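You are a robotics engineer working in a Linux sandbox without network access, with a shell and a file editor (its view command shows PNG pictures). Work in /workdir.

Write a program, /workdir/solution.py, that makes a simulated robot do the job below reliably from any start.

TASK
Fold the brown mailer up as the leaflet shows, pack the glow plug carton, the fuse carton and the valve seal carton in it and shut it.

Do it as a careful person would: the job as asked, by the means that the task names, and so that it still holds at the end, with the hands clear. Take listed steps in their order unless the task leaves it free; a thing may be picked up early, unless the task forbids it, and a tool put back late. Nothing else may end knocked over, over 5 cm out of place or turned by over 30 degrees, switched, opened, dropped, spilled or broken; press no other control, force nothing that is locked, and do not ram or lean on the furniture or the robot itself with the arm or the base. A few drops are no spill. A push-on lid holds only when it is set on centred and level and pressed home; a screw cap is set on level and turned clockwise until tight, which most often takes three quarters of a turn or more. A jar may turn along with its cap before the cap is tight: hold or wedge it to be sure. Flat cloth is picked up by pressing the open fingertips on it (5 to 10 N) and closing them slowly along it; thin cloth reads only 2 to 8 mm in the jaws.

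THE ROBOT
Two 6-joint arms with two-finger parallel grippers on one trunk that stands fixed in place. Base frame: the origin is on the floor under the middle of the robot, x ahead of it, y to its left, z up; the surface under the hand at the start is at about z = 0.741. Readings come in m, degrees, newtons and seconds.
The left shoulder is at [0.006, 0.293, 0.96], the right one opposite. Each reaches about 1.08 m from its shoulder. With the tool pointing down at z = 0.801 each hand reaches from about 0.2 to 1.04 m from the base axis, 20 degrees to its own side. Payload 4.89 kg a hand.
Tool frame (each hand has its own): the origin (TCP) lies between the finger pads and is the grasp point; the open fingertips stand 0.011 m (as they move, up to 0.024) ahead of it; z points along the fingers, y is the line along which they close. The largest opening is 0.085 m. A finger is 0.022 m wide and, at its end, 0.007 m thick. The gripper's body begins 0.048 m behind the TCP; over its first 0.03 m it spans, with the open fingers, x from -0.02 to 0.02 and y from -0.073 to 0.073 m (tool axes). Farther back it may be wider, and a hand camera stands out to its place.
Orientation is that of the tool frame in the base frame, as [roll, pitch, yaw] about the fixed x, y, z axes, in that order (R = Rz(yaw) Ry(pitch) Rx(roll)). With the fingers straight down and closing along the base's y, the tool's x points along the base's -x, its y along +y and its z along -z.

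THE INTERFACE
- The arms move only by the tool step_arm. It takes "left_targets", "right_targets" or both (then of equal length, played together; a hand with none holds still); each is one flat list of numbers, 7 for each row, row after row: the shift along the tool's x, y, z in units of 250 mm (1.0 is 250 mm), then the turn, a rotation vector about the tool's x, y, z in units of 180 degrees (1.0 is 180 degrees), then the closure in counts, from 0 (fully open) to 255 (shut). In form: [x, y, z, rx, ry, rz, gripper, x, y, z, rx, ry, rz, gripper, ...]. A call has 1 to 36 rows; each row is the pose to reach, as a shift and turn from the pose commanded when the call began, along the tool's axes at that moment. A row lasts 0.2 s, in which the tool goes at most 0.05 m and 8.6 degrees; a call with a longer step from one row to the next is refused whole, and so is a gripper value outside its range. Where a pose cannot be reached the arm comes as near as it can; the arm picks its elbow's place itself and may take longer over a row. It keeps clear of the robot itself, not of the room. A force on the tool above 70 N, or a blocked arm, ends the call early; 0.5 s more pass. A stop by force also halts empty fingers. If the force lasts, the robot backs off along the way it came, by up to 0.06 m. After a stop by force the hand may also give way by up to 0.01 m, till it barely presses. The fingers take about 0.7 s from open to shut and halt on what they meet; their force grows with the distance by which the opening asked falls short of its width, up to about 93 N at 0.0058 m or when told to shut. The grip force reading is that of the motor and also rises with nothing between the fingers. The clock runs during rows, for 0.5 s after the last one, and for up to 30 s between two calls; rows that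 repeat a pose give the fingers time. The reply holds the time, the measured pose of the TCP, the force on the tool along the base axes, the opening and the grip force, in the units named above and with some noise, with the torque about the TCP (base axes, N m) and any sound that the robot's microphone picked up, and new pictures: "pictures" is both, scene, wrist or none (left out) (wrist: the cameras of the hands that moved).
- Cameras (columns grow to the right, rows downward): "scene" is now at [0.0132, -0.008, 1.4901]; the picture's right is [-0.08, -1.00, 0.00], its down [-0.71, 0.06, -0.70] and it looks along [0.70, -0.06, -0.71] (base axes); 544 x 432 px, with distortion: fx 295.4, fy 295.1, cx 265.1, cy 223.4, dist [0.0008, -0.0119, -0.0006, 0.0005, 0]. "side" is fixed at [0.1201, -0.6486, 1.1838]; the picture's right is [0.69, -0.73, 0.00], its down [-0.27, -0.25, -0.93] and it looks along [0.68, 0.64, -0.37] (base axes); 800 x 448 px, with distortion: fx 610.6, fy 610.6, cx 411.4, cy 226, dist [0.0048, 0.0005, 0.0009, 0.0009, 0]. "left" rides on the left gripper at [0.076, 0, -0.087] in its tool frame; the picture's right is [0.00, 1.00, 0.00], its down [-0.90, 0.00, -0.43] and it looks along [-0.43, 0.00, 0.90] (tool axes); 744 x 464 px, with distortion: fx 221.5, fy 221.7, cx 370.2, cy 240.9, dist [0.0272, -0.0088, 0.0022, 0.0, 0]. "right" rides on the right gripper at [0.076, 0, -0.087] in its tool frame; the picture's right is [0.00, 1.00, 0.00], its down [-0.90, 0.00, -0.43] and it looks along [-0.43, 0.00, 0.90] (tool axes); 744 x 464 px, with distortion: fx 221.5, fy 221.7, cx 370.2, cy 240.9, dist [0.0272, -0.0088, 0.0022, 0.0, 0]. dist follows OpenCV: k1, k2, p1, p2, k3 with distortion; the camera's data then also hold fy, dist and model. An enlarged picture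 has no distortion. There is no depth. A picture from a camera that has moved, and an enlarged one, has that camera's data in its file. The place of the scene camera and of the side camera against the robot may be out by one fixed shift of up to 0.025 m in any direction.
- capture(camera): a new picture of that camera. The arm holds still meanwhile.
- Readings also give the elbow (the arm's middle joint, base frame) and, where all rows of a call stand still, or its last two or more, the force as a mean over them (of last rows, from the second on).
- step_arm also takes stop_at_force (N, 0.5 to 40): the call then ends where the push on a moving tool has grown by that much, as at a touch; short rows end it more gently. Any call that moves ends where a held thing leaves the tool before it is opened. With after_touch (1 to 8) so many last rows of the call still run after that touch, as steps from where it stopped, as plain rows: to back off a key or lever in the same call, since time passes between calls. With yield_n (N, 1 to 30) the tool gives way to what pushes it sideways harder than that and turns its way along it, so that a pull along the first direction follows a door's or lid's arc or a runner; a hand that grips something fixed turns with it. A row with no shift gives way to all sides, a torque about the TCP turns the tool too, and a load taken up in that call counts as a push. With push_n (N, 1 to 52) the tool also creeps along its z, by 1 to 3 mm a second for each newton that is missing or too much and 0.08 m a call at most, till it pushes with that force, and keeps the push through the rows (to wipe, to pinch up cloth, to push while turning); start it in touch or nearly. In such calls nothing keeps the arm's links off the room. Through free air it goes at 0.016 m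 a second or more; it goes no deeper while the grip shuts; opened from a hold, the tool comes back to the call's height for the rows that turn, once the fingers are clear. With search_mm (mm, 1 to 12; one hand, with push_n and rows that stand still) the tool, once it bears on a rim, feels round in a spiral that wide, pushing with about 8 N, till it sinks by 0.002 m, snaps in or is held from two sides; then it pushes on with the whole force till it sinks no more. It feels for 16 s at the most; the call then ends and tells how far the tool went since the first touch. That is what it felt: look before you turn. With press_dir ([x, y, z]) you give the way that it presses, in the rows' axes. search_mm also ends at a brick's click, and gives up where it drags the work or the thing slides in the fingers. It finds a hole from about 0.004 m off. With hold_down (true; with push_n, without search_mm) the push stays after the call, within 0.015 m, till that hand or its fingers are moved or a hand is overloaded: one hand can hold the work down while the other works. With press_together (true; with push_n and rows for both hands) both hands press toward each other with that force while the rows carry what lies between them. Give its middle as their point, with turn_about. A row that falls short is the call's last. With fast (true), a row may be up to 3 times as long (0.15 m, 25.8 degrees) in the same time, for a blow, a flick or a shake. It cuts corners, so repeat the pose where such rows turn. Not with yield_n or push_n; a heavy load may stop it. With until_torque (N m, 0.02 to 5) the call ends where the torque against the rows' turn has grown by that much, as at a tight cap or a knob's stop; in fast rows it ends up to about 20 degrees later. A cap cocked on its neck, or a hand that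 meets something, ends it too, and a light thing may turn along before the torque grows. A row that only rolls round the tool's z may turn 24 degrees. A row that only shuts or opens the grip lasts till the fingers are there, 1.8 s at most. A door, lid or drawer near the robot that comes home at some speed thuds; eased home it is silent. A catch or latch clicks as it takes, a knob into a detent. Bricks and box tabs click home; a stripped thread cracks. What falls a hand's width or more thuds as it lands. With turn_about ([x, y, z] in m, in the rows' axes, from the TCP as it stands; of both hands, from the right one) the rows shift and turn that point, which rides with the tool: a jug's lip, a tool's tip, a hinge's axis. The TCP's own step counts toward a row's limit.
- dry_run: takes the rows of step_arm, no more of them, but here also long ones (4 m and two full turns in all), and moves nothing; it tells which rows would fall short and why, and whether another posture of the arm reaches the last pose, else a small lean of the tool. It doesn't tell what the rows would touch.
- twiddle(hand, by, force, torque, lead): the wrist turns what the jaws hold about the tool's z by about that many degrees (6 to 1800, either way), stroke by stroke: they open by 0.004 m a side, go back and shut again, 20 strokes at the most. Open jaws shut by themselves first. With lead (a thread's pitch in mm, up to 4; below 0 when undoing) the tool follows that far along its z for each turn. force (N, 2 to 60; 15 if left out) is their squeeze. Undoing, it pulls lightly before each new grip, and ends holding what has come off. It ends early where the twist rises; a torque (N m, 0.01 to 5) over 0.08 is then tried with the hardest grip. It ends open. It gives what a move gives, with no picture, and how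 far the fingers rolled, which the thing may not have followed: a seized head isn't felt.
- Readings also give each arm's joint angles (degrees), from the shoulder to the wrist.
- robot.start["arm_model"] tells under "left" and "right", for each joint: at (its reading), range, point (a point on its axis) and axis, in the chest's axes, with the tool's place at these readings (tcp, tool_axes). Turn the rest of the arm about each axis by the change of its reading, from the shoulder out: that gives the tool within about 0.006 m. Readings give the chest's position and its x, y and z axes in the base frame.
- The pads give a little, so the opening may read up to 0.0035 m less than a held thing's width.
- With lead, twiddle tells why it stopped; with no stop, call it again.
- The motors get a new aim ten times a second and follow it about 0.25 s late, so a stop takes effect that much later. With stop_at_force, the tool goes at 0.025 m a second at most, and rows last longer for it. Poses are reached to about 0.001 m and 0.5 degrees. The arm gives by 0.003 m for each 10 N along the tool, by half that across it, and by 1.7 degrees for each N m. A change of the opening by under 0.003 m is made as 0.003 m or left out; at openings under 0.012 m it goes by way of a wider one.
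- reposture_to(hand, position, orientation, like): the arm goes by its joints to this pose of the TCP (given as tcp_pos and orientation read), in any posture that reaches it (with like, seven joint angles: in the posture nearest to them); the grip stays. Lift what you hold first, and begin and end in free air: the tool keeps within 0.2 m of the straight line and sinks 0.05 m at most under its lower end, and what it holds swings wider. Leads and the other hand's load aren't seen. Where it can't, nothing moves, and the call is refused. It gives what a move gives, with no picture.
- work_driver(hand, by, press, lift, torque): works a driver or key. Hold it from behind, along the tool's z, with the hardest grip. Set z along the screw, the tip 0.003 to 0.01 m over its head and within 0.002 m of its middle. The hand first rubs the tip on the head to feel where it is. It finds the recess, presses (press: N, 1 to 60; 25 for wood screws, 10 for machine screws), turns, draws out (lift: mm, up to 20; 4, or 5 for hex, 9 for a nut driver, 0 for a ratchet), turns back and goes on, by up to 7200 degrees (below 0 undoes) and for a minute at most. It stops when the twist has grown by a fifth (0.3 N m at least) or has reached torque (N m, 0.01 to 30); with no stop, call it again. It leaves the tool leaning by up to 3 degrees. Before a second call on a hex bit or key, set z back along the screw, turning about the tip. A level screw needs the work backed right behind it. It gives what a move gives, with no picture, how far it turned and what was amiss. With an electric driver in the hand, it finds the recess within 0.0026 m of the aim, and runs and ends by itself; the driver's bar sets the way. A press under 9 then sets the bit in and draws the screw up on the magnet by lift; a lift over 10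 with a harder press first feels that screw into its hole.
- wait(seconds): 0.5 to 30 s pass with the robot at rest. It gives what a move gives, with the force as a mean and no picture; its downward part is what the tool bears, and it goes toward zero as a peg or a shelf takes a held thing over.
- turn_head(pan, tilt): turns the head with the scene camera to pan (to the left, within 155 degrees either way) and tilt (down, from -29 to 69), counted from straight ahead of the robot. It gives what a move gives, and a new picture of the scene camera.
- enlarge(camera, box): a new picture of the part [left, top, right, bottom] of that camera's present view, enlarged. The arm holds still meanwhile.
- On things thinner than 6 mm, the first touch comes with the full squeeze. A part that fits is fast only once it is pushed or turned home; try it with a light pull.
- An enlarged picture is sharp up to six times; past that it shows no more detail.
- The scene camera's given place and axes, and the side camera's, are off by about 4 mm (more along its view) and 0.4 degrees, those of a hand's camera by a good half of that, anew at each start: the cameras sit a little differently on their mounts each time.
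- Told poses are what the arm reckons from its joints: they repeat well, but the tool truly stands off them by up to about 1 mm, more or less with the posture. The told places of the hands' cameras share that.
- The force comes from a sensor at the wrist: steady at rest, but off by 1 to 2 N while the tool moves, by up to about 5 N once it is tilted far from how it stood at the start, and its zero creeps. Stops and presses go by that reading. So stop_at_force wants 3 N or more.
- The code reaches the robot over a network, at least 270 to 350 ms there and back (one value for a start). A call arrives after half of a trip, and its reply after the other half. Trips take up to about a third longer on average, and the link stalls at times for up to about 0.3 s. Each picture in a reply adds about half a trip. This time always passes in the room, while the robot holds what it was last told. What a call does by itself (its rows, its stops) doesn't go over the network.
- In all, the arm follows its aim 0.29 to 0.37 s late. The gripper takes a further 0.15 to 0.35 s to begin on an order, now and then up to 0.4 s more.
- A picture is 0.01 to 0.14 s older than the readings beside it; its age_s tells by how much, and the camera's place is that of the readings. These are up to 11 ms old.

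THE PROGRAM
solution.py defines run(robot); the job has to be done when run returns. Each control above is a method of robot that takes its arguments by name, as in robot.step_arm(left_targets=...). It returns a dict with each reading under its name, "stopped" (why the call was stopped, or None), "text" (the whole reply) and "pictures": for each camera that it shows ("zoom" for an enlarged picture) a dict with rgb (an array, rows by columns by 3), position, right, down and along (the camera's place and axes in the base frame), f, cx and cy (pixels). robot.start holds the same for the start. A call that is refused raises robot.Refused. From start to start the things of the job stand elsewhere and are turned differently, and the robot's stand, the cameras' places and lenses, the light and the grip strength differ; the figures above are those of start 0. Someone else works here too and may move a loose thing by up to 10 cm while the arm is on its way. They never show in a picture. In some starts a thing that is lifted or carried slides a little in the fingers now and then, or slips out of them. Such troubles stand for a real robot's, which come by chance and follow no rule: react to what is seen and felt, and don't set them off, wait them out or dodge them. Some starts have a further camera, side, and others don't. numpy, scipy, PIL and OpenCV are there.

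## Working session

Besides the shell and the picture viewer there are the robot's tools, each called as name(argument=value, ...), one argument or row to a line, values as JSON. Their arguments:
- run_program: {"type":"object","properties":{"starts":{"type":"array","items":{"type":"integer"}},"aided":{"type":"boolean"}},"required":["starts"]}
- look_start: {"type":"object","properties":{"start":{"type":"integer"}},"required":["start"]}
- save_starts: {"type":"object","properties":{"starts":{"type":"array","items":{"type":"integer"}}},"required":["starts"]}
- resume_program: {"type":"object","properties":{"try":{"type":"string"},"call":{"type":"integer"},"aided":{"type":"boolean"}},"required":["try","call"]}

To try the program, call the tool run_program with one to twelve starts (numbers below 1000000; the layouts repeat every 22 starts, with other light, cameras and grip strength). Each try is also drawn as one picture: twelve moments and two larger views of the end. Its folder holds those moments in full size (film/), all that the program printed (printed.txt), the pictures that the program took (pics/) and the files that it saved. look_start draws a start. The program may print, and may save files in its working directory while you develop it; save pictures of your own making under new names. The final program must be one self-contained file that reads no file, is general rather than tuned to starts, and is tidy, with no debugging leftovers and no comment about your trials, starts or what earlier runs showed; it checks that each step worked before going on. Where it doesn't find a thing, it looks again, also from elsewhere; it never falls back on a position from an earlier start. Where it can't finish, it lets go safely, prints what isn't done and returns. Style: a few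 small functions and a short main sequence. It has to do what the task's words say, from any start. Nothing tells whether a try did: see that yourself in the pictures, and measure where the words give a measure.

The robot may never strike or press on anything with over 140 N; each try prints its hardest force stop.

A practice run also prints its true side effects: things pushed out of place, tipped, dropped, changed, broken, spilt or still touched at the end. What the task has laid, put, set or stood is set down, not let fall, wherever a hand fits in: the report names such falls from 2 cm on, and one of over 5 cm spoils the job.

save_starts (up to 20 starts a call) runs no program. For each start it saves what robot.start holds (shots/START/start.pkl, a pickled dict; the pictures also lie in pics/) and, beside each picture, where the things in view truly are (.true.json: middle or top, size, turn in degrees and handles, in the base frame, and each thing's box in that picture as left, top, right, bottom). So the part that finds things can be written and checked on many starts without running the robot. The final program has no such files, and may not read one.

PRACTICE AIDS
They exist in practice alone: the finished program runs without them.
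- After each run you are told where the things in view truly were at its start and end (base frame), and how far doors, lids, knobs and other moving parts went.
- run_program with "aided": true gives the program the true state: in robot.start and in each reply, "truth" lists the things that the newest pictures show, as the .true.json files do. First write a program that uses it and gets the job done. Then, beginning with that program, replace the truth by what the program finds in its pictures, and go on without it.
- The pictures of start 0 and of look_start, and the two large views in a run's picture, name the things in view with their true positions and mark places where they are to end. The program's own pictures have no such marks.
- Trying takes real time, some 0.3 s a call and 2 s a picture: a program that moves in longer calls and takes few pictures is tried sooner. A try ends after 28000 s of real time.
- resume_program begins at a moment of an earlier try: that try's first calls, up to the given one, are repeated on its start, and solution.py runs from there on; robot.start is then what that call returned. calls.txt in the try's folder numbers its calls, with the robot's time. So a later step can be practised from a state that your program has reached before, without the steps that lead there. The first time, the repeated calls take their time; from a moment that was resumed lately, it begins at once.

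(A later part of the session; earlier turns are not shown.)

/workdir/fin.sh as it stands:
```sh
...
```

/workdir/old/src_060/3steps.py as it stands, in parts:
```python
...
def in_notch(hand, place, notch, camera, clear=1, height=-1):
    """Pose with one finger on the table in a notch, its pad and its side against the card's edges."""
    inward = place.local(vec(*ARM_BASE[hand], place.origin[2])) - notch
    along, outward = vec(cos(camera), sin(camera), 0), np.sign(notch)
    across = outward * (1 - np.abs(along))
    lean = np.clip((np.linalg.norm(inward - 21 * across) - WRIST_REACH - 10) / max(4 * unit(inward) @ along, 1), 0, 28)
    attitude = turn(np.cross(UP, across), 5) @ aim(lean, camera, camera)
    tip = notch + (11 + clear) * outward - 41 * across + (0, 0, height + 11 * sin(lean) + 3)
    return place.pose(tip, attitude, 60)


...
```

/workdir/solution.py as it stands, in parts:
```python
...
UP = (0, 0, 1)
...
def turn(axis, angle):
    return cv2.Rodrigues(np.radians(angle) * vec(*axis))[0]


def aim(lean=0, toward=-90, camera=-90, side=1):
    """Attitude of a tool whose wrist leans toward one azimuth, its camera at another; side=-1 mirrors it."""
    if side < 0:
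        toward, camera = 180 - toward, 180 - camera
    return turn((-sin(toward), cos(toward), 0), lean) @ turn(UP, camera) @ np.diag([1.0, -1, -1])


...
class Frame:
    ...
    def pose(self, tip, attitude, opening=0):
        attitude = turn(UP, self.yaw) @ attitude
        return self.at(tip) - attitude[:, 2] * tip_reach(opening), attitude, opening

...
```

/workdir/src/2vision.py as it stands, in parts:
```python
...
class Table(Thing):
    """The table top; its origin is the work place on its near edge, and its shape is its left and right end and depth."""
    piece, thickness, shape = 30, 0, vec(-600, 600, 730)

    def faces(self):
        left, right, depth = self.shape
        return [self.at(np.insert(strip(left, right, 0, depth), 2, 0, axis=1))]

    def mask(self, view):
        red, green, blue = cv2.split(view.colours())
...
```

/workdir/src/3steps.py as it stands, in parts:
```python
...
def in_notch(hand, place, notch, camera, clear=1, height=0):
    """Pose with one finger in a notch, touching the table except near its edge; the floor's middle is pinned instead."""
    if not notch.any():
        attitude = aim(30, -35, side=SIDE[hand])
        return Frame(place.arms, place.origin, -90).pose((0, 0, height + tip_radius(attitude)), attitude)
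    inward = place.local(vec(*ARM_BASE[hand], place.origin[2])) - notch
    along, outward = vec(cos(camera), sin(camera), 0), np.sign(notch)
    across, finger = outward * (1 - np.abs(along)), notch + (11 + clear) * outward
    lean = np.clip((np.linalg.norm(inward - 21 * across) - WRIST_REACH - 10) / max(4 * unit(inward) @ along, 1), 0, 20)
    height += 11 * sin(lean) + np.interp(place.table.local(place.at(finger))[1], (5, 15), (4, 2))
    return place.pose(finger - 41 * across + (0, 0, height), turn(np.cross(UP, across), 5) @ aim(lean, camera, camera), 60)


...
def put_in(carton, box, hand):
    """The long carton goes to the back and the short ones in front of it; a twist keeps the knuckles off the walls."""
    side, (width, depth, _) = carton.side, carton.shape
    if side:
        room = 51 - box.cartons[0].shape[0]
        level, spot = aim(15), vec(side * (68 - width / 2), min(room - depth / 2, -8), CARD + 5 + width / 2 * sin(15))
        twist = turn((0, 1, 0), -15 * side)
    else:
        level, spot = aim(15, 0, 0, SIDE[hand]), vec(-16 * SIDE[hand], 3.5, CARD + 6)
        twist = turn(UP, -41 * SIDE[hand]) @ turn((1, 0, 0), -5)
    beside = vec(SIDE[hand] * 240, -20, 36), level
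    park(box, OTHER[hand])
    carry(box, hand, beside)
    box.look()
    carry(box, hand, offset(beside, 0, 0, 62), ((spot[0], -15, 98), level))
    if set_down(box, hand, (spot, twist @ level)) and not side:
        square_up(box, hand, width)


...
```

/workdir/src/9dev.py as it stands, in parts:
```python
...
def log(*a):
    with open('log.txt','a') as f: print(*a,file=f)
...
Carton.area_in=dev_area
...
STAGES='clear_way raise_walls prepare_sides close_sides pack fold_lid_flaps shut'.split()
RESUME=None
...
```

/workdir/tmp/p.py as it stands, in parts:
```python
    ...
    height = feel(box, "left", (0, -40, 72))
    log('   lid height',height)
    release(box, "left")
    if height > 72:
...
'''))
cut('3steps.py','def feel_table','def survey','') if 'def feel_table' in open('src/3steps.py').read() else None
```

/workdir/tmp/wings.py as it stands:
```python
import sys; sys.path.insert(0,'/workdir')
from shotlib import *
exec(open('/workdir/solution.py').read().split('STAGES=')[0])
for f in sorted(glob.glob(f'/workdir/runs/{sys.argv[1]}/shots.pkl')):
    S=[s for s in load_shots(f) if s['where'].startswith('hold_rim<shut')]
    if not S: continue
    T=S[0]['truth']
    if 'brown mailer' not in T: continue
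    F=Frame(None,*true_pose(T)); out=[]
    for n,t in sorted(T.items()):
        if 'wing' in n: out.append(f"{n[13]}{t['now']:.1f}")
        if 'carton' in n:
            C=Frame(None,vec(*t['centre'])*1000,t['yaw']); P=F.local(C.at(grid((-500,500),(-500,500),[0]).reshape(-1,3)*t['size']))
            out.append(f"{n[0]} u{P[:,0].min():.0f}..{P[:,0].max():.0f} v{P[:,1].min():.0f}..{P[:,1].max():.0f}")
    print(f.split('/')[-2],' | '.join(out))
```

run_program(
  starts=[220,221,222,223,224,225,226,239],
  aided=true,
)

```text
start 220: the program ran to its end; ended at 983 s after 472 calls; force stops 0; side effects: none; picture: runs/088_start220/film.png
truly, at the start (base frame, m): brown mailer middle [0.79, -0.131, 0.742], turned -135.0 degrees; glow plug carton middle [0.711, 0.307, 0.749], turned 31.0 degrees; brown mailer inside top [0.793, -0.134, 0.744], turned -135.0 degrees; fuse carton middle [0.718, -0.393, 0.748], turned -118.0 degrees; valve seal carton middle [0.875, -0.433, 0.749], turned -66.0 degrees; brown mailer right inner wall middle [0.644, -0.279, 0.742], turned to 0.0 degrees (shut 90.0, open 0.0); brown mailer right wall top middle [0.67, -0.253, 0.742], turned to 0.0 degrees (shut 90.0, open 0.0); brown mailer right back ear middle [0.769, -0.28, 0.742], turned to 0.0 degrees (shut 90.0, open 0.0); brown mailer right outer wall middle [0.697, -0.226, 0.742], turned to -0.0 degrees (shut 90.0, open 0.0); brown mailer right lid wing middle [0.839, -0.339, 0.742], turned to 0.0 degrees (shut 90.0, open 0.0); brown mailer right front ear middle [0.642, -0.153, 0.742], turned to -0.0 degrees (shut 90.0, open 0.0); brown mailer back wall middle [0.855, -0.196, 0.742], turned to -0.0 degrees (shut 90.0, open 0.0); brown mailer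 lid middle [0.918, -0.259, 0.742], turned to -0.0 degrees (shut 90.0, open 0.0); brown mailer front wall middle [0.726, -0.067, 0.742], turned to 0.0 degrees (shut 90.0, open 0.0); brown mailer tuck flap middle [0.979, -0.319, 0.742], turned to -0.0 degrees (shut 90.0, open 0.0); brown mailer left front ear middle [0.812, 0.017, 0.742], turned to -0.0 degrees (shut 90.0, open 0.0)
truly, at the end (base frame, m): brown mailer middle [0.689, 0.162, 0.742], turned -90.0 degrees; glow plug carton middle [0.728, 0.178, 0.752], turned -90.0 degrees; brown mailer inside top [0.693, 0.162, 0.744], turned -90.0 degrees; fuse carton middle [0.681, 0.127, 0.751], turned -91.0 degrees; valve seal carton middle [0.682, 0.208, 0.752], turned -1.0 degrees; brown mailer left wall top middle [0.69, 0.257, 0.811], turned to 92.3 degrees (shut 90.0, open 0.0); brown mailer right wall top middle [0.689, 0.067, 0.811], turned to 88.2 degrees (shut 90.0, open 0.0); brown mailer left front ear middle [0.658, 0.258, 0.776], turned to 89.5 degrees (shut 90.0, open 0.0); brown mailer left outer wall middle [0.69, 0.261, 0.777], turned to 89.6 degrees (shut 90.0, open 0.0); brown mailer right front ear middle [0.657, 0.067, 0.776], turned to 89.5 degrees (shut 90.0, open 0.0); brown mailer right outer wall middle [0.689, 0.064, 0.777], turned to 89.6 degrees (shut 90.0, open 0.0); brown mailer left lid wing middle [0.691, 0.247, 0.783], turned to 94.8 degrees (shut 90.0, open 0.0); brown mailer left inner wall middle [0.69, 0.254, 0.777], turned to 87.1 degrees (shut 90.0, open 0.0); brown mailer right inner wall middle [0.689, 0.071, 0.777], turned to 91.2 degrees (shut 90.0, open 0.0); brown mailer right lid wing middle [0.69, 0.077, 0.783], turned to 94.9 degrees (shut 90.0, open 0.0); brown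 mailer left back ear middle [0.72, 0.257, 0.775], turned to 89.5 degrees (shut 90.0, open 0.0)
truly, parts that move: brown mailer right inner wall turns from 90 (shut) to 0 (open) degrees: 0 at the start, 0 to 105.5 on the way, 91.2 at the end; brown mailer right wall top turns from 90 (shut) to 0 (open) degrees: 0 at the start, 0 to 91.4 on the way, 88.2 at the end; brown mailer right back ear turns from 90 (shut) to 0 (open) degrees: 0 at the start, -20.6 to 150.4 on the way, 89.5 at the end; brown mailer right outer wall turns from 90 (shut) to 0 (open) degrees: -0 at the start, -0 to 90.4 on the way, 89.6 at the end; brown mailer right lid wing turns from 90 (shut) to 0 (open) degrees: 0 at the start, 0 to 168.5 on the way, 94.9 at the end; brown mailer right front ear turns from 90 (shut) to 0 (open) degrees: -0 at the start, -0 to 150.6 on the way, 89.5 at the end; brown mailer back wall turns from 90 (shut) to 0 (open) degrees: -0 at the start, -0.7 to 144.6 on the way, 91 at the end; brown mailer lid turns from 90 (shut) to 0 (open) degrees: -0 at the start, -22.7 to 91.4 on the way, 91.4 at the end
shut 472 [2.1 2.  0.8]

start 221: the program ran to its end; ended at 910 s after 440 calls; force stops 0; side effects: none; picture: runs/088_start221/film.png
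truly, at the start (base frame, m): brown mailer middle [0.742, 0.064, 0.751], turned -54.0 degrees; glow plug carton middle [0.809, 0.407, 0.758], turned 148.0 degrees; brown mailer inside top [0.745, 0.066, 0.753], turned -54.0 degrees; fuse carton middle [0.878, -0.226, 0.758], turned -38.0 degrees; valve seal carton middle [0.935, -0.333, 0.758], turned -141.0 degrees; brown mailer left inner wall middle [0.62, 0.232, 0.751], turned to 0.0 degrees (shut 90.0, open 0.0); brown mailer left wall top middle [0.642, 0.202, 0.751], turned to 0.0 degrees (shut 90.0, open 0.0); brown mailer left outer wall middle [0.664, 0.172, 0.751], turned to -0.0 degrees (shut 90.0, open 0.0); brown mailer left back ear middle [0.744, 0.214, 0.751], turned to 0.0 degrees (shut 90.0, open 0.0); brown mailer right front ear middle [0.739, -0.086, 0.751], turned to -0.0 degrees (shut 90.0, open 0.0); brown mailer left front ear middle [0.599, 0.109, 0.751], turned to -0.0 degrees (shut 90.0, open 0.0); brown mailer left lid wing middle [0.822, 0.261, 0.751], turned to 0.0 degrees (shut 90.0, open 0.0); brown mailer right inner wall middle [0.864, -0.105, 0.751], turned to 0.0 degrees (shut 90.0, open 0.0); brown mailer right wall top middle [0.842, -0.075, 0.751], turned to 0.0 degrees (shut 90.0, open 0.0); brown mailer front wall middle [0.668, 0.011, 0.751], turned to 0.0 degrees (shut 90.0, open 0.0); brown mailer right outer wall middle [0.82, -0.044, 0.751], turned to -0.0 degrees (shut 90.0, open 0.0)
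truly, at the end (base frame, m): brown mailer middle [0.708, 0.171, 0.751], turned -90.0 degrees; glow plug carton middle [0.748, 0.181, 0.761], turned 90.0 degrees; brown mailer inside top [0.712, 0.171, 0.753], turned -90.0 degrees; fuse carton middle [0.698, 0.135, 0.761], turned -90.0 degrees; valve seal carton middle [0.701, 0.216, 0.761], turned 179.0 degrees; brown mailer left wall top middle [0.708, 0.266, 0.82], turned to 91.2 degrees (shut 90.0, open 0.0); brown mailer right wall top middle [0.708, 0.076, 0.82], turned to 91.1 degrees (shut 90.0, open 0.0); brown mailer left front ear middle [0.676, 0.266, 0.784], turned to 89.5 degrees (shut 90.0, open 0.0); brown mailer left outer wall middle [0.708, 0.27, 0.786], turned to 89.6 degrees (shut 90.0, open 0.0); brown mailer right front ear middle [0.677, 0.076, 0.784], turned to 89.5 degrees (shut 90.0, open 0.0); brown mailer right outer wall middle [0.708, 0.072, 0.786], turned to 89.6 degrees (shut 90.0, open 0.0); brown mailer left lid wing middle [0.71, 0.256, 0.792], turned to 94.4 degrees (shut 90.0, open 0.0); brown mailer left inner wall middle [0.708, 0.262, 0.786], turned to 88.2 degrees (shut 90.0, open 0.0); brown mailer right inner wall middle [0.708, 0.08, 0.786], turned to 88.3 degrees (shut 90.0, open 0.0); brown mailer right lid wing middle [0.71, 0.086, 0.792], turned to 94.8 degrees (shut 90.0, open 0.0); brown mailer left back ear middle [0.739, 0.266, 0.784], turned to 89.5 degrees (shut 90.0, open 0.0)
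truly, parts that move: brown mailer left inner wall turns from 90 (shut) to 0 (open) degrees: 0 at the start, 0 to 108.8 on the way, 88.2 at the end; brown mailer left wall top turns from 90 (shut) to 0 (open) degrees: 0 at the start, 0 to 93.4 on the way, 91.2 at the end; brown mailer left outer wall turns from 90 (shut) to 0 (open) degrees: -0 at the start, -0 to 90.3 on the way, 89.6 at the end; brown mailer left back ear turns from 90 (shut) to 0 (open) degrees: 0 at the start, -21.9 to 152.3 on the way, 89.5 at the end; brown mailer right front ear turns from 90 (shut) to 0 (open) degrees: -0 at the start, -0 to 149.4 on the way, 89.5 at the end; brown mailer left front ear turns from 90 (shut) to 0 (open) degrees: -0 at the start, -0 to 149.9 on the way, 89.5 at the end; brown mailer left lid wing turns from 90 (shut) to 0 (open) degrees: 0 at the start, -0.3 to 166.8 on the way, 94.4 at the end; brown mailer right inner wall turns from 90 (shut) to 0 (open) degrees: 0 at the start, 0 to 109.9 on the way, 88.3 at the end
shut 440 [1.4 1.7 0.5] tf=84

start 222: the program ran to its end; ended at 944 s after 453 calls; force stops 0; side effects: none; picture: runs/088_start222/film.png
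truly, at the start (base frame, m): brown mailer middle [0.785, -0.014, 0.749], turned -53.0 degrees; glow plug carton middle [0.769, 0.443, 0.756], turned 103.0 degrees; brown mailer inside top [0.789, -0.011, 0.75], turned -53.0 degrees; fuse carton middle [0.67, -0.374, 0.756], turned 179.0 degrees; valve seal carton middle [0.859, -0.407, 0.756], turned 96.0 degrees; brown mailer left inner wall middle [0.661, 0.154, 0.749], turned to 0.0 degrees (shut 90.0, open 0.0); brown mailer left wall top middle [0.684, 0.124, 0.749], turned to 0.0 degrees (shut 90.0, open 0.0); brown mailer left outer wall middle [0.706, 0.093, 0.749], turned to -0.0 degrees (shut 90.0, open 0.0); brown mailer left front ear middle [0.642, 0.029, 0.749], turned to -0.0 degrees (shut 90.0, open 0.0); brown mailer left back ear middle [0.786, 0.136, 0.749], turned to 0.0 degrees (shut 90.0, open 0.0); brown mailer right front ear middle [0.785, -0.164, 0.749], turned to -0.0 degrees (shut 90.0, open 0.0); brown mailer left lid wing middle [0.863, 0.184, 0.749], turned to 0.0 degrees (shut 90.0, open 0.0); brown mailer right inner wall middle [0.909, -0.181, 0.749], turned to 0.0 degrees (shut 90.0, open 0.0); brown mailer front wall middle [0.712, -0.068, 0.749], turned to 0.0 degrees (shut 90.0, open 0.0); brown mailer right wall top middle [0.887, -0.151, 0.749], turned to 0.0 degrees (shut 90.0, open 0.0)
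truly, at the end (base frame, m): brown mailer middle [0.718, 0.168, 0.749], turned -90.0 degrees; glow plug carton middle [0.759, 0.18, 0.759], turned 90.0 degrees; brown mailer inside top [0.722, 0.168, 0.75], turned -90.0 degrees; fuse carton middle [0.708, 0.133, 0.759], turned 90.0 degrees; valve seal carton middle [0.707, 0.213, 0.759], turned 180.0 degrees; brown mailer right wall top middle [0.717, 0.073, 0.818], turned to 91.2 degrees (shut 90.0, open 0.0); brown mailer left wall top middle [0.719, 0.264, 0.818], turned to 92.5 degrees (shut 90.0, open 0.0); brown mailer left front ear middle [0.687, 0.264, 0.782], turned to 89.5 degrees (shut 90.0, open 0.0); brown mailer right front ear middle [0.686, 0.073, 0.782], turned to 89.5 degrees (shut 90.0, open 0.0); brown mailer left outer wall middle [0.719, 0.267, 0.784], turned to 89.6 degrees (shut 90.0, open 0.0); brown mailer right outer wall middle [0.717, 0.07, 0.784], turned to 89.6 degrees (shut 90.0, open 0.0); brown mailer left lid wing middle [0.72, 0.254, 0.79], turned to 93.9 degrees (shut 90.0, open 0.0); brown mailer right lid wing middle [0.719, 0.083, 0.79], turned to 94.5 degrees (shut 90.0, open 0.0); brown mailer right inner wall middle [0.717, 0.077, 0.784], turned to 88.2 degrees (shut 90.0, open 0.0); brown mailer left inner wall middle [0.719, 0.26, 0.784], turned to 86.9 degrees (shut 90.0, open 0.0); brown mailer right back ear middle [0.748, 0.073, 0.782], turned to 89.5 degrees (shut 90.0, open 0.0)
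truly, parts that move: brown mailer left inner wall turns from 90 (shut) to 0 (open) degrees: 0 at the start, 0 to 107.7 on the way, 86.9 at the end; brown mailer left wall top turns from 90 (shut) to 0 (open) degrees: 0 at the start, 0 to 94.8 on the way, 92.5 at the end; brown mailer left outer wall turns from 90 (shut) to 0 (open) degrees: -0 at the start, -0 to 90.3 on the way, 89.6 at the end; brown mailer left front ear turns from 90 (shut) to 0 (open) degrees: -0 at the start, -0 to 149.8 on the way, 89.5 at the end; brown mailer left back ear turns from 90 (shut) to 0 (open) degrees: 0 at the start, -20.1 to 151.1 on the way, 89.5 at the end; brown mailer right front ear turns from 90 (shut) to 0 (open) degrees: -0 at the start, -0 to 152.1 on the way, 89.5 at the end; brown mailer left lid wing turns from 90 (shut) to 0 (open) degrees: 0 at the start, -0.5 to 166.4 on the way, 93.9 at the end; brown mailer right inner wall turns from 90 (shut) to 0 (open) degrees: 0 at the start, 0 to 105.4 on the way, 88.2 at the end
shut 453 [1.9 2.1 1. ] l=104

start 223: the program ran to its end; ended at 950 s after 441 calls; force stops 0; side effects: none; picture: runs/088_start223/film.png
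truly, at the start (base frame, m): brown mailer middle [0.756, -0.029, 0.733], turned -133.0 degrees; glow plug carton middle [0.746, 0.321, 0.74], turned -24.0 degrees; brown mailer inside top [0.759, -0.032, 0.735], turned -133.0 degrees; fuse carton middle [0.719, -0.311, 0.74], turned -131.0 degrees; valve seal carton middle [0.881, -0.372, 0.74], turned 164.0 degrees; brown mailer left front ear middle [0.771, 0.12, 0.733], turned to -0.0 degrees (shut 90.0, open 0.0); brown mailer right inner wall middle [0.615, -0.182, 0.733], turned to 0.0 degrees (shut 90.0, open 0.0); brown mailer right wall top middle [0.64, -0.155, 0.733], turned to 0.0 degrees (shut 90.0, open 0.0); brown mailer front wall middle [0.689, 0.032, 0.733], turned to 0.0 degrees (shut 90.0, open 0.0); brown mailer left wall top middle [0.871, 0.097, 0.733], turned to 0.0 degrees (shut 90.0, open 0.0); brown mailer left outer wall middle [0.846, 0.069, 0.733], turned to -0.0 degrees (shut 90.0, open 0.0); brown mailer left inner wall middle [0.897, 0.124, 0.733], turned to 0.0 degrees (shut 90.0, open 0.0); brown mailer right outer wall middle [0.665, -0.127, 0.733], turned to -0.0 degrees (shut 90.0, open 0.0); brown mailer right back ear middle [0.74, -0.178, 0.733], turned to 0.0 degrees (shut 90.0, open 0.0); brown mailer right front ear middle [0.608, -0.057, 0.733], turned to -0.0 degrees (shut 90.0, open 0.0); brown mailer right lid wing middle [0.812, -0.234, 0.733], turned to 0.0 degrees (shut 90.0, open 0.0)
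truly, at the end (base frame, m): brown mailer middle [0.702, 0.161, 0.733], turned -90.0 degrees; glow plug carton middle [0.741, 0.173, 0.743], turned -90.0 degrees; brown mailer inside top [0.706, 0.161, 0.735], turned -90.0 degrees; fuse carton middle [0.695, 0.125, 0.743], turned -90.0 degrees; valve seal carton middle [0.693, 0.204, 0.743], turned 180.0 degrees; brown mailer left wall top middle [0.701, 0.256, 0.802], turned to 91.7 degrees (shut 90.0, open 0.0); brown mailer right wall top middle [0.702, 0.066, 0.802], turned to 91.5 degrees (shut 90.0, open 0.0); brown mailer left front ear middle [0.67, 0.256, 0.767], turned to 89.5 degrees (shut 90.0, open 0.0); brown mailer right front ear middle [0.67, 0.066, 0.767], turned to 89.5 degrees (shut 90.0, open 0.0); brown mailer left outer wall middle [0.701, 0.26, 0.768], turned to 89.6 degrees (shut 90.0, open 0.0); brown mailer right outer wall middle [0.702, 0.062, 0.768], turned to 89.6 degrees (shut 90.0, open 0.0); brown mailer left inner wall middle [0.701, 0.252, 0.768], turned to 87.7 degrees (shut 90.0, open 0.0); brown mailer left lid wing middle [0.703, 0.246, 0.775], turned to 94.9 degrees (shut 90.0, open 0.0); brown mailer right lid wing middle [0.703, 0.076, 0.774], turned to 94.8 degrees (shut 90.0, open 0.0); brown mailer right inner wall middle [0.702, 0.07, 0.768], turned to 87.9 degrees (shut 90.0, open 0.0); brown mailer left back ear middle [0.732, 0.256, 0.766], turned to 89.5 degrees (shut 90.0, open 0.0)
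truly, parts that move: brown mailer left front ear turns from 90 (shut) to 0 (open) degrees: -0 at the start, -0 to 149.5 on the way, 89.5 at the end; brown mailer right inner wall turns from 90 (shut) to 0 (open) degrees: 0 at the start, 0 to 109.9 on the way, 87.9 at the end; brown mailer right wall top turns from 90 (shut) to 0 (open) degrees: 0 at the start, 0 to 94.4 on the way, 91.5 at the end; brown mailer front wall turns from 90 (shut) to 0 (open) degrees: 0 at the start, -3.6 to 130.7 on the way, 89.3 at the end; brown mailer left wall top turns from 90 (shut) to 0 (open) degrees: 0 at the start, 0 to 93.8 on the way, 91.7 at the end; brown mailer left outer wall turns from 90 (shut) to 0 (open) degrees: -0 at the start, -0 to 90.3 on the way, 89.6 at the end; brown mailer left inner wall turns from 90 (shut) to 0 (open) degrees: 0 at the start, 0 to 108.6 on the way, 87.7 at the end; brown mailer right outer wall turns from 90 (shut) to 0 (open) degrees: -0 at the start, -0 to 90.3 on the way, 89.6 at the end
shut 441 [1.9 1.3 0.8]

start 224: the program ran to its end; ended at 957 s after 476 calls; force stops 0; side effects: none; picture: runs/088_start224/film.png
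truly, at the start (base frame, m): brown mailer middle [0.765, 0.031, 0.751], turned -93.0 degrees; glow plug carton middle [0.708, 0.433, 0.758], turned 84.0 degrees; brown mailer inside top [0.769, 0.031, 0.753], turned -93.0 degrees; fuse carton middle [0.626, -0.299, 0.757], turned -164.0 degrees; valve seal carton middle [0.644, -0.181, 0.759], turned 166.0 degrees; brown mailer left inner wall middle [0.777, 0.239, 0.751], turned to 0.0 degrees (shut 90.0, open 0.0); brown mailer right front ear middle [0.669, -0.084, 0.751], turned to -0.0 degrees (shut 90.0, open 0.0); brown mailer left front ear middle [0.682, 0.156, 0.751], turned to -0.0 degrees (shut 90.0, open 0.0); brown mailer left wall top middle [0.775, 0.202, 0.751], turned to 0.0 degrees (shut 90.0, open 0.0); brown mailer left outer wall middle [0.772, 0.164, 0.751], turned to -0.0 degrees (shut 90.0, open 0.0); brown mailer right inner wall middle [0.753, -0.176, 0.751], turned to 0.0 degrees (shut 90.0, open 0.0); brown mailer right wall top middle [0.755, -0.139, 0.751], turned to 0.0 degrees (shut 90.0, open 0.0); brown mailer right outer wall middle [0.758, -0.101, 0.751], turned to -0.0 degrees (shut 90.0, open 0.0); brown mailer front wall middle [0.674, 0.036, 0.751], turned to 0.0 degrees (shut 90.0, open 0.0); brown mailer left back ear middle [0.861, 0.146, 0.751], turned to 0.0 degrees (shut 90.0, open 0.0); brown mailer right back ear middle [0.848, -0.094, 0.751], turned to 0.0 degrees (shut 90.0, open 0.0)
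truly, at the end (base frame, m): brown mailer middle [0.668, 0.169, 0.751], turned -89.0 degrees; glow plug carton middle [0.707, 0.18, 0.761], turned -89.0 degrees; brown mailer inside top [0.672, 0.169, 0.753], turned -89.0 degrees; fuse carton middle [0.66, 0.133, 0.76], turned -89.0 degrees; valve seal carton middle [0.66, 0.212, 0.762], turned 179.0 degrees; brown mailer left wall top middle [0.666, 0.264, 0.82], turned to 92.4 degrees (shut 90.0, open 0.0); brown mailer right wall top middle [0.669, 0.074, 0.82], turned to 89.7 degrees (shut 90.0, open 0.0); brown mailer left front ear middle [0.635, 0.263, 0.785], turned to 89.5 degrees (shut 90.0, open 0.0); brown mailer right front ear middle [0.637, 0.073, 0.785], turned to 89.5 degrees (shut 90.0, open 0.0); brown mailer left outer wall middle [0.666, 0.267, 0.786], turned to 89.6 degrees (shut 90.0, open 0.0); brown mailer right outer wall middle [0.669, 0.07, 0.786], turned to 89.6 degrees (shut 90.0, open 0.0); brown mailer left lid wing middle [0.668, 0.254, 0.792], turned to 94.7 degrees (shut 90.0, open 0.0); brown mailer left inner wall middle [0.667, 0.26, 0.786], turned to 87.0 degrees (shut 90.0, open 0.0); brown mailer right inner wall middle [0.669, 0.077, 0.786], turned to 89.7 degrees (shut 90.0, open 0.0); brown mailer right lid wing middle [0.67, 0.084, 0.792], turned to 94.9 degrees (shut 90.0, open 0.0); brown mailer left back ear middle [0.697, 0.264, 0.784], turned to 89.5 degrees (shut 90.0, open 0.0)
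truly, parts that move: brown mailer left inner wall turns from 90 (shut) to 0 (open) degrees: 0 at the start, 0 to 109.7 on the way, 87 at the end; brown mailer right front ear turns from 90 (shut) to 0 (open) degrees: -0 at the start, -0 to 149 on the way, 89.5 at the end; brown mailer left front ear turns from 90 (shut) to 0 (open) degrees: -0 at the start, -0 to 150.6 on the way, 89.5 at the end; brown mailer left wall top turns from 90 (shut) to 0 (open) degrees: 0 at the start, 0 to 94.3 on the way, 92.4 at the end; brown mailer left outer wall turns from 90 (shut) to 0 (open) degrees: -0 at the start, -0 to 90.3 on the way, 89.6 at the end; brown mailer right inner wall turns from 90 (shut) to 0 (open) degrees: 0 at the start, 0 to 104 on the way, 89.7 at the end; brown mailer right wall top turns from 90 (shut) to 0 (open) degrees: 0 at the start, 0 to 91.9 on the way, 89.7 at the end; brown mailer right outer wall turns from 90 (shut) to 0 (open) degrees: -0 at the start, -0 to 90.3 on the way, 89.6 at the end
shut 476 [1.4 2.2 0.7]

start 225: the program ran to its end; ended at 961 s after 478 calls; force stops 0; side effects: none; picture: runs/088_start225/film.png
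truly, at the start (base frame, m): brown mailer middle [0.739, -0.081, 0.741], turned -77.0 degrees; glow plug carton middle [0.787, 0.293, 0.749], turned -56.0 degrees; brown mailer inside top [0.743, -0.08, 0.743], turned -77.0 degrees; fuse carton middle [0.971, -0.281, 0.749], turned 74.0 degrees; valve seal carton middle [0.954, -0.471, 0.749], turned -58.0 degrees; brown mailer left front ear middle [0.625, 0.016, 0.741], turned to -0.0 degrees (shut 90.0, open 0.0); brown mailer left inner wall middle [0.692, 0.122, 0.741], turned to 0.0 degrees (shut 90.0, open 0.0); brown mailer left wall top middle [0.701, 0.085, 0.741], turned to 0.0 degrees (shut 90.0, open 0.0); brown mailer left outer wall middle [0.709, 0.049, 0.741], turned to -0.0 degrees (shut 90.0, open 0.0); brown mailer front wall middle [0.65, -0.101, 0.741], turned to 0.0 degrees (shut 90.0, open 0.0); brown mailer right front ear middle [0.678, -0.218, 0.741], turned to -0.0 degrees (shut 90.0, open 0.0); brown mailer left back ear middle [0.799, 0.056, 0.741], turned to 0.0 degrees (shut 90.0, open 0.0); brown mailer right inner wall middle [0.785, -0.284, 0.741], turned to 0.0 degrees (shut 90.0, open 0.0); brown mailer right wall top middle [0.777, -0.248, 0.741], turned to 0.0 degrees (shut 90.0, open 0.0); brown mailer right outer wall middle [0.768, -0.211, 0.741], turned to -0.0 degrees (shut 90.0, open 0.0); brown mailer back wall middle [0.828, -0.061, 0.741], turned to -0.0 degrees (shut 90.0, open 0.0)
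truly, at the end (base frame, m): brown mailer middle [0.702, 0.169, 0.741], turned -90.0 degrees; glow plug carton middle [0.741, 0.182, 0.752], turned -90.0 degrees; brown mailer inside top [0.706, 0.169, 0.743], turned -90.0 degrees; fuse carton middle [0.691, 0.135, 0.752], turned 90.0 degrees; valve seal carton middle [0.693, 0.216, 0.752], turned 0.0 degrees; brown mailer left wall top middle [0.701, 0.264, 0.81], turned to 92.2 degrees (shut 90.0, open 0.0); brown mailer right wall top middle [0.702, 0.074, 0.81], turned to 90.4 degrees (shut 90.0, open 0.0); brown mailer left front ear middle [0.67, 0.264, 0.775], turned to 89.5 degrees (shut 90.0, open 0.0); brown mailer left outer wall middle [0.701, 0.268, 0.776], turned to 89.6 degrees (shut 90.0, open 0.0); brown mailer right front ear middle [0.67, 0.074, 0.775], turned to 89.5 degrees (shut 90.0, open 0.0); brown mailer right outer wall middle [0.702, 0.07, 0.776], turned to 89.6 degrees (shut 90.0, open 0.0); brown mailer left inner wall middle [0.701, 0.26, 0.776], turned to 87.2 degrees (shut 90.0, open 0.0); brown mailer left lid wing middle [0.703, 0.254, 0.783], turned to 95.0 degrees (shut 90.0, open 0.0); brown mailer right inner wall middle [0.702, 0.078, 0.777], turned to 89.0 degrees (shut 90.0, open 0.0); brown mailer right lid wing middle [0.703, 0.084, 0.783], turned to 94.8 degrees (shut 90.0, open 0.0); brown mailer left back ear middle [0.732, 0.264, 0.774], turned to 89.5 degrees (shut 90.0, open 0.0)
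truly, parts that move: brown mailer left front ear turns from 90 (shut) to 0 (open) degrees: -0 at the start, -0 to 150.6 on the way, 89.5 at the end; brown mailer left inner wall turns from 90 (shut) to 0 (open) degrees: 0 at the start, 0 to 107.4 on the way, 87.2 at the end; brown mailer left wall top turns from 90 (shut) to 0 (open) degrees: 0 at the start, 0 to 94.4 on the way, 92.2 at the end; brown mailer left outer wall turns from 90 (shut) to 0 (open) degrees: -0 at the start, -0 to 90.2 on the way, 89.6 at the end; brown mailer front wall turns from 90 (shut) to 0 (open) degrees: 0 at the start, -3.6 to 131.9 on the way, 89.3 at the end; brown mailer right front ear turns from 90 (shut) to 0 (open) degrees: -0 at the start, -0 to 150.8 on the way, 89.5 at the end; brown mailer left back ear turns from 90 (shut) to 0 (open) degrees: 0 at the start, -20.8 to 151.4 on the way, 89.5 at the end; brown mailer right inner wall turns from 90 (shut) to 0 (open) degrees: 0 at the start, 0 to 108.6 on the way, 89 at the end
shut 478 [1.2 1.6 0.7] tf=83

start 226: the program ran to its end; ended at 1004 s after 498 calls; force stops 0; side effects: none; picture: runs/088_start226/film.png
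truly, at the start (base frame, m): brown mailer middle [0.735, 0.075, 0.734], turned -86.0 degrees; glow plug carton middle [0.943, 0.32, 0.741], turned -5.0 degrees; brown mailer inside top [0.739, 0.076, 0.735], turned -86.0 degrees; fuse carton middle [0.864, -0.173, 0.741], turned 132.0 degrees; valve seal carton middle [0.694, -0.278, 0.741], turned 106.0 degrees; brown mailer right inner wall middle [0.749, -0.132, 0.734], turned to 0.0 degrees (shut 90.0, open 0.0); brown mailer left front ear middle [0.637, 0.189, 0.734], turned to -0.0 degrees (shut 90.0, open 0.0); brown mailer left inner wall middle [0.721, 0.283, 0.734], turned to 0.0 degrees (shut 90.0, open 0.0); brown mailer right wall top middle [0.746, -0.095, 0.734], turned to 0.0 degrees (shut 90.0, open 0.0); brown mailer left wall top middle [0.723, 0.246, 0.734], turned to 0.0 degrees (shut 90.0, open 0.0); brown mailer right front ear middle [0.653, -0.05, 0.734], turned to -0.0 degrees (shut 90.0, open 0.0); brown mailer left outer wall middle [0.726, 0.208, 0.734], turned to -0.0 degrees (shut 90.0, open 0.0); brown mailer right outer wall middle [0.744, -0.057, 0.734], turned to -0.0 degrees (shut 90.0, open 0.0); brown mailer front wall middle [0.644, 0.069, 0.734], turned to 0.0 degrees (shut 90.0, open 0.0); brown mailer left back ear middle [0.816, 0.201, 0.734], turned to 0.0 degrees (shut 90.0, open 0.0); brown mailer right back ear middle [0.832, -0.038, 0.734], turned to 0.0 degrees (shut 90.0, open 0.0)
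truly, at the end (base frame, m): brown mailer middle [0.68, 0.172, 0.734], turned -90.0 degrees; glow plug carton middle [0.719, 0.184, 0.744], turned -90.0 degrees; brown mailer inside top [0.684, 0.173, 0.735], turned -90.0 degrees; fuse carton middle [0.672, 0.136, 0.744], turned 90.0 degrees; valve seal carton middle [0.671, 0.217, 0.744], turned 180.0 degrees; brown mailer left wall top middle [0.68, 0.268, 0.803], turned to 92.6 degrees (shut 90.0, open 0.0); brown mailer right wall top middle [0.681, 0.077, 0.803], turned to 90.8 degrees (shut 90.0, open 0.0); brown mailer left front ear middle [0.648, 0.267, 0.767], turned to 89.5 degrees (shut 90.0, open 0.0); brown mailer right front ear middle [0.649, 0.077, 0.767], turned to 89.5 degrees (shut 90.0, open 0.0); brown mailer left outer wall middle [0.68, 0.271, 0.769], turned to 89.6 degrees (shut 90.0, open 0.0); brown mailer right outer wall middle [0.681, 0.074, 0.769], turned to 89.6 degrees (shut 90.0, open 0.0); brown mailer left lid wing middle [0.682, 0.258, 0.775], turned to 93.4 degrees (shut 90.0, open 0.0); brown mailer left inner wall middle [0.68, 0.264, 0.769], turned to 86.8 degrees (shut 90.0, open 0.0); brown mailer right inner wall middle [0.681, 0.081, 0.769], turned to 88.6 degrees (shut 90.0, open 0.0); brown mailer right lid wing middle [0.682, 0.088, 0.775], turned to 95.2 degrees (shut 90.0, open 0.0); brown mailer left back ear middle [0.711, 0.268, 0.766], turned to 89.5 degrees (shut 90.0, open 0.0)
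truly, parts that move: brown mailer right inner wall turns from 90 (shut) to 0 (open) degrees: 0 at the start, 0 to 103.7 on the way, 88.6 at the end; brown mailer left front ear turns from 90 (shut) to 0 (open) degrees: -0 at the start, -0 to 149.4 on the way, 89.5 at the end; brown mailer left inner wall turns from 90 (shut) to 0 (open) degrees: 0 at the start, 0 to 101 on the way, 86.8 at the end; brown mailer right wall top turns from 90 (shut) to 0 (open) degrees: 0 at the start, 0 to 94.4 on the way, 90.8 at the end; brown mailer left wall top turns from 90 (shut) to 0 (open) degrees: 0 at the start, 0 to 94.6 on the way, 92.6 at the end; brown mailer right front ear turns from 90 (shut) to 0 (open) degrees: -0 at the start, -0 to 151.3 on the way, 89.5 at the end; brown mailer left outer wall turns from 90 (shut) to 0 (open) degrees: -0 at the start, -0 to 90.3 on the way, 89.6 at the end; brown mailer right outer wall turns from 90 (shut) to 0 (open) degrees: -0 at the start, -0 to 90.3 on the way, 89.6 at the end
shut 498 [1.9 1.3 0.5]

start 239: the program ran to its end; ended at 983 s after 480 calls; force stops 0; side effects: none; picture: runs/088_start239/film.png
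truly, at the start (base frame, m): brown mailer middle [0.776, -0.209, 0.731], turned -97.0 degrees; glow plug carton middle [0.943, 0.173, 0.739], turned -61.0 degrees; brown mailer inside top [0.78, -0.21, 0.733], turned -97.0 degrees; fuse carton middle [0.907, -0.453, 0.738], turned 67.0 degrees; valve seal carton middle [0.917, -0.569, 0.738], turned 129.0 degrees; brown mailer left front ear middle [0.701, -0.079, 0.731], turned to -0.0 degrees (shut 90.0, open 0.0); brown mailer left inner wall middle [0.801, -0.003, 0.731], turned to 0.0 degrees (shut 90.0, open 0.0); brown mailer left wall top middle [0.796, -0.04, 0.731], turned to 0.0 degrees (shut 90.0, open 0.0); brown mailer left outer wall middle [0.792, -0.077, 0.731], turned to -0.0 degrees (shut 90.0, open 0.0); brown mailer right front ear middle [0.672, -0.318, 0.731], turned to -0.0 degrees (shut 90.0, open 0.0); brown mailer right inner wall middle [0.751, -0.416, 0.731], turned to 0.0 degrees (shut 90.0, open 0.0); brown mailer right wall top middle [0.755, -0.379, 0.731], turned to 0.0 degrees (shut 90.0, open 0.0); brown mailer right outer wall middle [0.76, -0.341, 0.731], turned to -0.0 degrees (shut 90.0, open 0.0); brown mailer front wall middle [0.686, -0.198, 0.731], turned to 0.0 degrees (shut 90.0, open 0.0); brown mailer left back ear middle [0.879, -0.101, 0.731], turned to 0.0 degrees (shut 90.0, open 0.0); brown mailer right back ear middle [0.85, -0.339, 0.731], turned to 0.0 degrees (shut 90.0, open 0.0)
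truly, at the end (base frame, m): brown mailer middle [0.756, 0.159, 0.731], turned -90.0 degrees; glow plug carton middle [0.794, 0.169, 0.742], turned -90.0 degrees; brown mailer inside top [0.76, 0.159, 0.733], turned -90.0 degrees; fuse carton middle [0.749, 0.122, 0.741], turned 90.0 degrees; valve seal carton middle [0.747, 0.205, 0.741], turned 180.0 degrees; brown mailer left wall top middle [0.756, 0.254, 0.8], turned to 91.2 degrees (shut 90.0, open 0.0); brown mailer right wall top middle [0.756, 0.063, 0.8], turned to 90.6 degrees (shut 90.0, open 0.0); brown mailer left front ear middle [0.724, 0.254, 0.765], turned to 89.5 degrees (shut 90.0, open 0.0); brown mailer left outer wall middle [0.756, 0.257, 0.766], turned to 89.6 degrees (shut 90.0, open 0.0); brown mailer right front ear middle [0.724, 0.063, 0.765], turned to 89.5 degrees (shut 90.0, open 0.0); brown mailer right outer wall middle [0.756, 0.06, 0.766], turned to 89.6 degrees (shut 90.0, open 0.0); brown mailer left inner wall middle [0.756, 0.25, 0.766], turned to 88.2 degrees (shut 90.0, open 0.0); brown mailer left lid wing middle [0.757, 0.243, 0.773], turned to 94.9 degrees (shut 90.0, open 0.0); brown mailer right inner wall middle [0.756, 0.067, 0.766], turned to 88.8 degrees (shut 90.0, open 0.0); brown mailer right lid wing middle [0.757, 0.074, 0.773], turned to 95.3 degrees (shut 90.0, open 0.0); brown mailer left back ear middle [0.786, 0.254, 0.764], turned to 89.5 degrees (shut 90.0, open 0.0)
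truly, parts that move: brown mailer left front ear turns from 90 (shut) to 0 (open) degrees: -0 at the start, -0 to 150.7 on the way, 89.5 at the end; brown mailer left inner wall turns from 90 (shut) to 0 (open) degrees: 0 at the start, 0 to 108.6 on the way, 88.2 at the end; brown mailer left wall top turns from 90 (shut) to 0 (open) degrees: 0 at the start, 0 to 93.3 on the way, 91.2 at the end; brown mailer left outer wall turns from 90 (shut) to 0 (open) degrees: -0 at the start, -0 to 90.3 on the way, 89.6 at the end; brown mailer right front ear turns from 90 (shut) to 0 (open) degrees: -0 at the start, -0 to 151.4 on the way, 89.5 at the end; brown mailer right inner wall turns from 90 (shut) to 0 (open) degrees: 0 at the start, 0 to 109.5 on the way, 88.8 at the end; brown mailer right wall top turns from 90 (shut) to 0 (open) degrees: 0 at the start, 0 to 93.9 on the way, 90.6 at the end; brown mailer right outer wall turns from 90 (shut) to 0 (open) degrees: -0 at the start, -0 to 90.3 on the way, 89.6 at the end
shut 480 [0.8 1.1 0.6]
```

```bash
cd /workdir && grep -h "lid height" runs/088*/log.txt | cut -c1-20 | tr '\n' ' '; python3 tmp/wings.py '088*'; python3 - <<'E'
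import sys; sys.path.insert(0,'tmp'); from ed import *
if "lid height" in open('src/3steps.py').read():
    sub('3steps.py',("    log('   lid height',height)\n",''))
    sub('9dev.py',("STAGES='clear_way","""plain_feel=feel
def feel(*a):
    h=plain_feel(*a); log('   felt height',round(h,1)); return h
STAGES='clear_way"""))
E
rm -rf old/src_088; cp -r src old/src_088; echo 'cd /workdir/src; cat 1core.py 2vision.py 3steps.py 4main.py > ../solution.py' > fin.sh; sh fin.sh; python3 -m pyflakes solution.py 2>&1 | head; python3 -c "import ast;ast.parse(open('solution.py').read())"; wc solution.py; awk 'length>120' solution.py | cut -c1-60; tail -3 solution.py | cat -A | tail -3; grep -n -B3 "^# ----" solution.py | head -30
```

```text
   lid height 67.228    lid height 67.807    lid height 66.999    lid height 66.875    lid height 67.509    lid height 67.988    lid height 67.602    lid height 68.246 088_start220 l95.7 | r95.7 | f u-0..70 v-31..15 | g u-72..40 v22..55 | v u-70..-22 v-37..22
088_start221 l94.4 | r95.4 | f u2..70 v-33..10 | g u-63..43 v24..54 | v u-69..-21 v-36..22
088_start222 l93.9 | r94.5 | f u2..70 v-31..12 | g u-60..38 v26..54 | v u-71..-19 v-44..21
088_start223 l94.9 | r95.5 | f u2..70 v-29..16 | g u-65..42 v24..56 | v u-69..-17 v-40..25
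088_start224 l94.7 | r95.7 | f u-2..74 v-33..16 | g u-62..41 v25..55 | v u-69..-17 v-38..25
088_start225 l95.6 | r94.9 | f u-1..69 v-33..12 | g u-65..39 v25..55 | v u-71..-23 v-37..21
088_start226 l93.5 | r95.3 | f u1..71 v-31..14 | g u-68..44 v23..55 | v u-70..-20 v-40..22
088_start239 l94.9 | r95.5 | f u2..72 v-29..16 | g u-66..46 v23..55 | v u-68..-22 v-36..21
python3.13: No module named pyflakes
 1425  7672 63353 solution.py
    """The table top; its origin is the work place on its ne
    """Pose with one finger in a notch, touching the table e
    return place.pose(finger - 41 * across + (0, 0, height),
        print(f"Not done: {', '.join(job)} ({trouble}).")$
        with contextlib.suppress(Unfinished, robot.Refused):$
            let_go(box, *HANDS)$
26-    """A part of the job could not be done."""
27-
28-
29:# ---------------------------------------------------------------- geometry
--
89-    return path
90-
91-
92:# ---------------------------------------------------------------- arms
--
206-    return (pose[0] + vec(*by), *pose[1:])
207-
208-
209:# ---------------------------------------------------------------- the blank
--
263-    return on_panel(name, (*spot, -gap - tip_radius(attitude, normal)), folds), attitude
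264-
265-
266:# ---------------------------------------------------------------- seeing
--
682-            missing[:] = [carton for carton in missing if not carton.find(views, box)]
683-        return not missing
684-    look_round(box.arms, found, "a carton")
685:# ---------------------------------------------------------------- holding and moving the mailer
--
800-    box.look()
801-
802-
803:# ---------------------------------------------------------------- bringing the blank to the table's edge
--
```

```bash
cd /workdir && python3 - <<'E'
import sys; sys.path.insert(0,'tmp'); from ed import *
sub('3steps.py',("room = 51 - box","room = 49.5 - box"),
('''    """Pose with one finger in a notch, touching the table except near its edge; the floor's middle is pinned instead."""''',
 '''    """Pose with one finger in a notch of the outline; for no notch, the fingertips pin the floor's middle."""'''),
('''    return place.pose(finger - 41 * across + (0, 0, height), turn(np.cross(UP, across), 5) @ aim(lean, camera, camera), 60)''',
 '''    attitude = turn(np.cross(UP, across), 5) @ aim(lean, camera, camera)
    return place.pose(finger - 41 * across + (0, 0, height), attitude, 60)'''))
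sub('2vision.py',('''"""The table top; its origin is the work place on its near edge, and its shape is its left and right end and depth."""''',
'''"""The table top; its origin is the work place on its near edge, and its shape holds its two ends and depth."""'''))
for f in '1core 2vision 3steps'.split():
    p=f'src/{f}.py'; s=open(p).read().rstrip('\n')+'\n\n\n'; open(p,'w').write(s)
E
sh fin.sh; awk 'length>120' solution.py | cut -c1-60; python3 -c "import ast;ast.parse(open('solution.py').read())"; grep -c "log(" solution.py
```

```text
1
```

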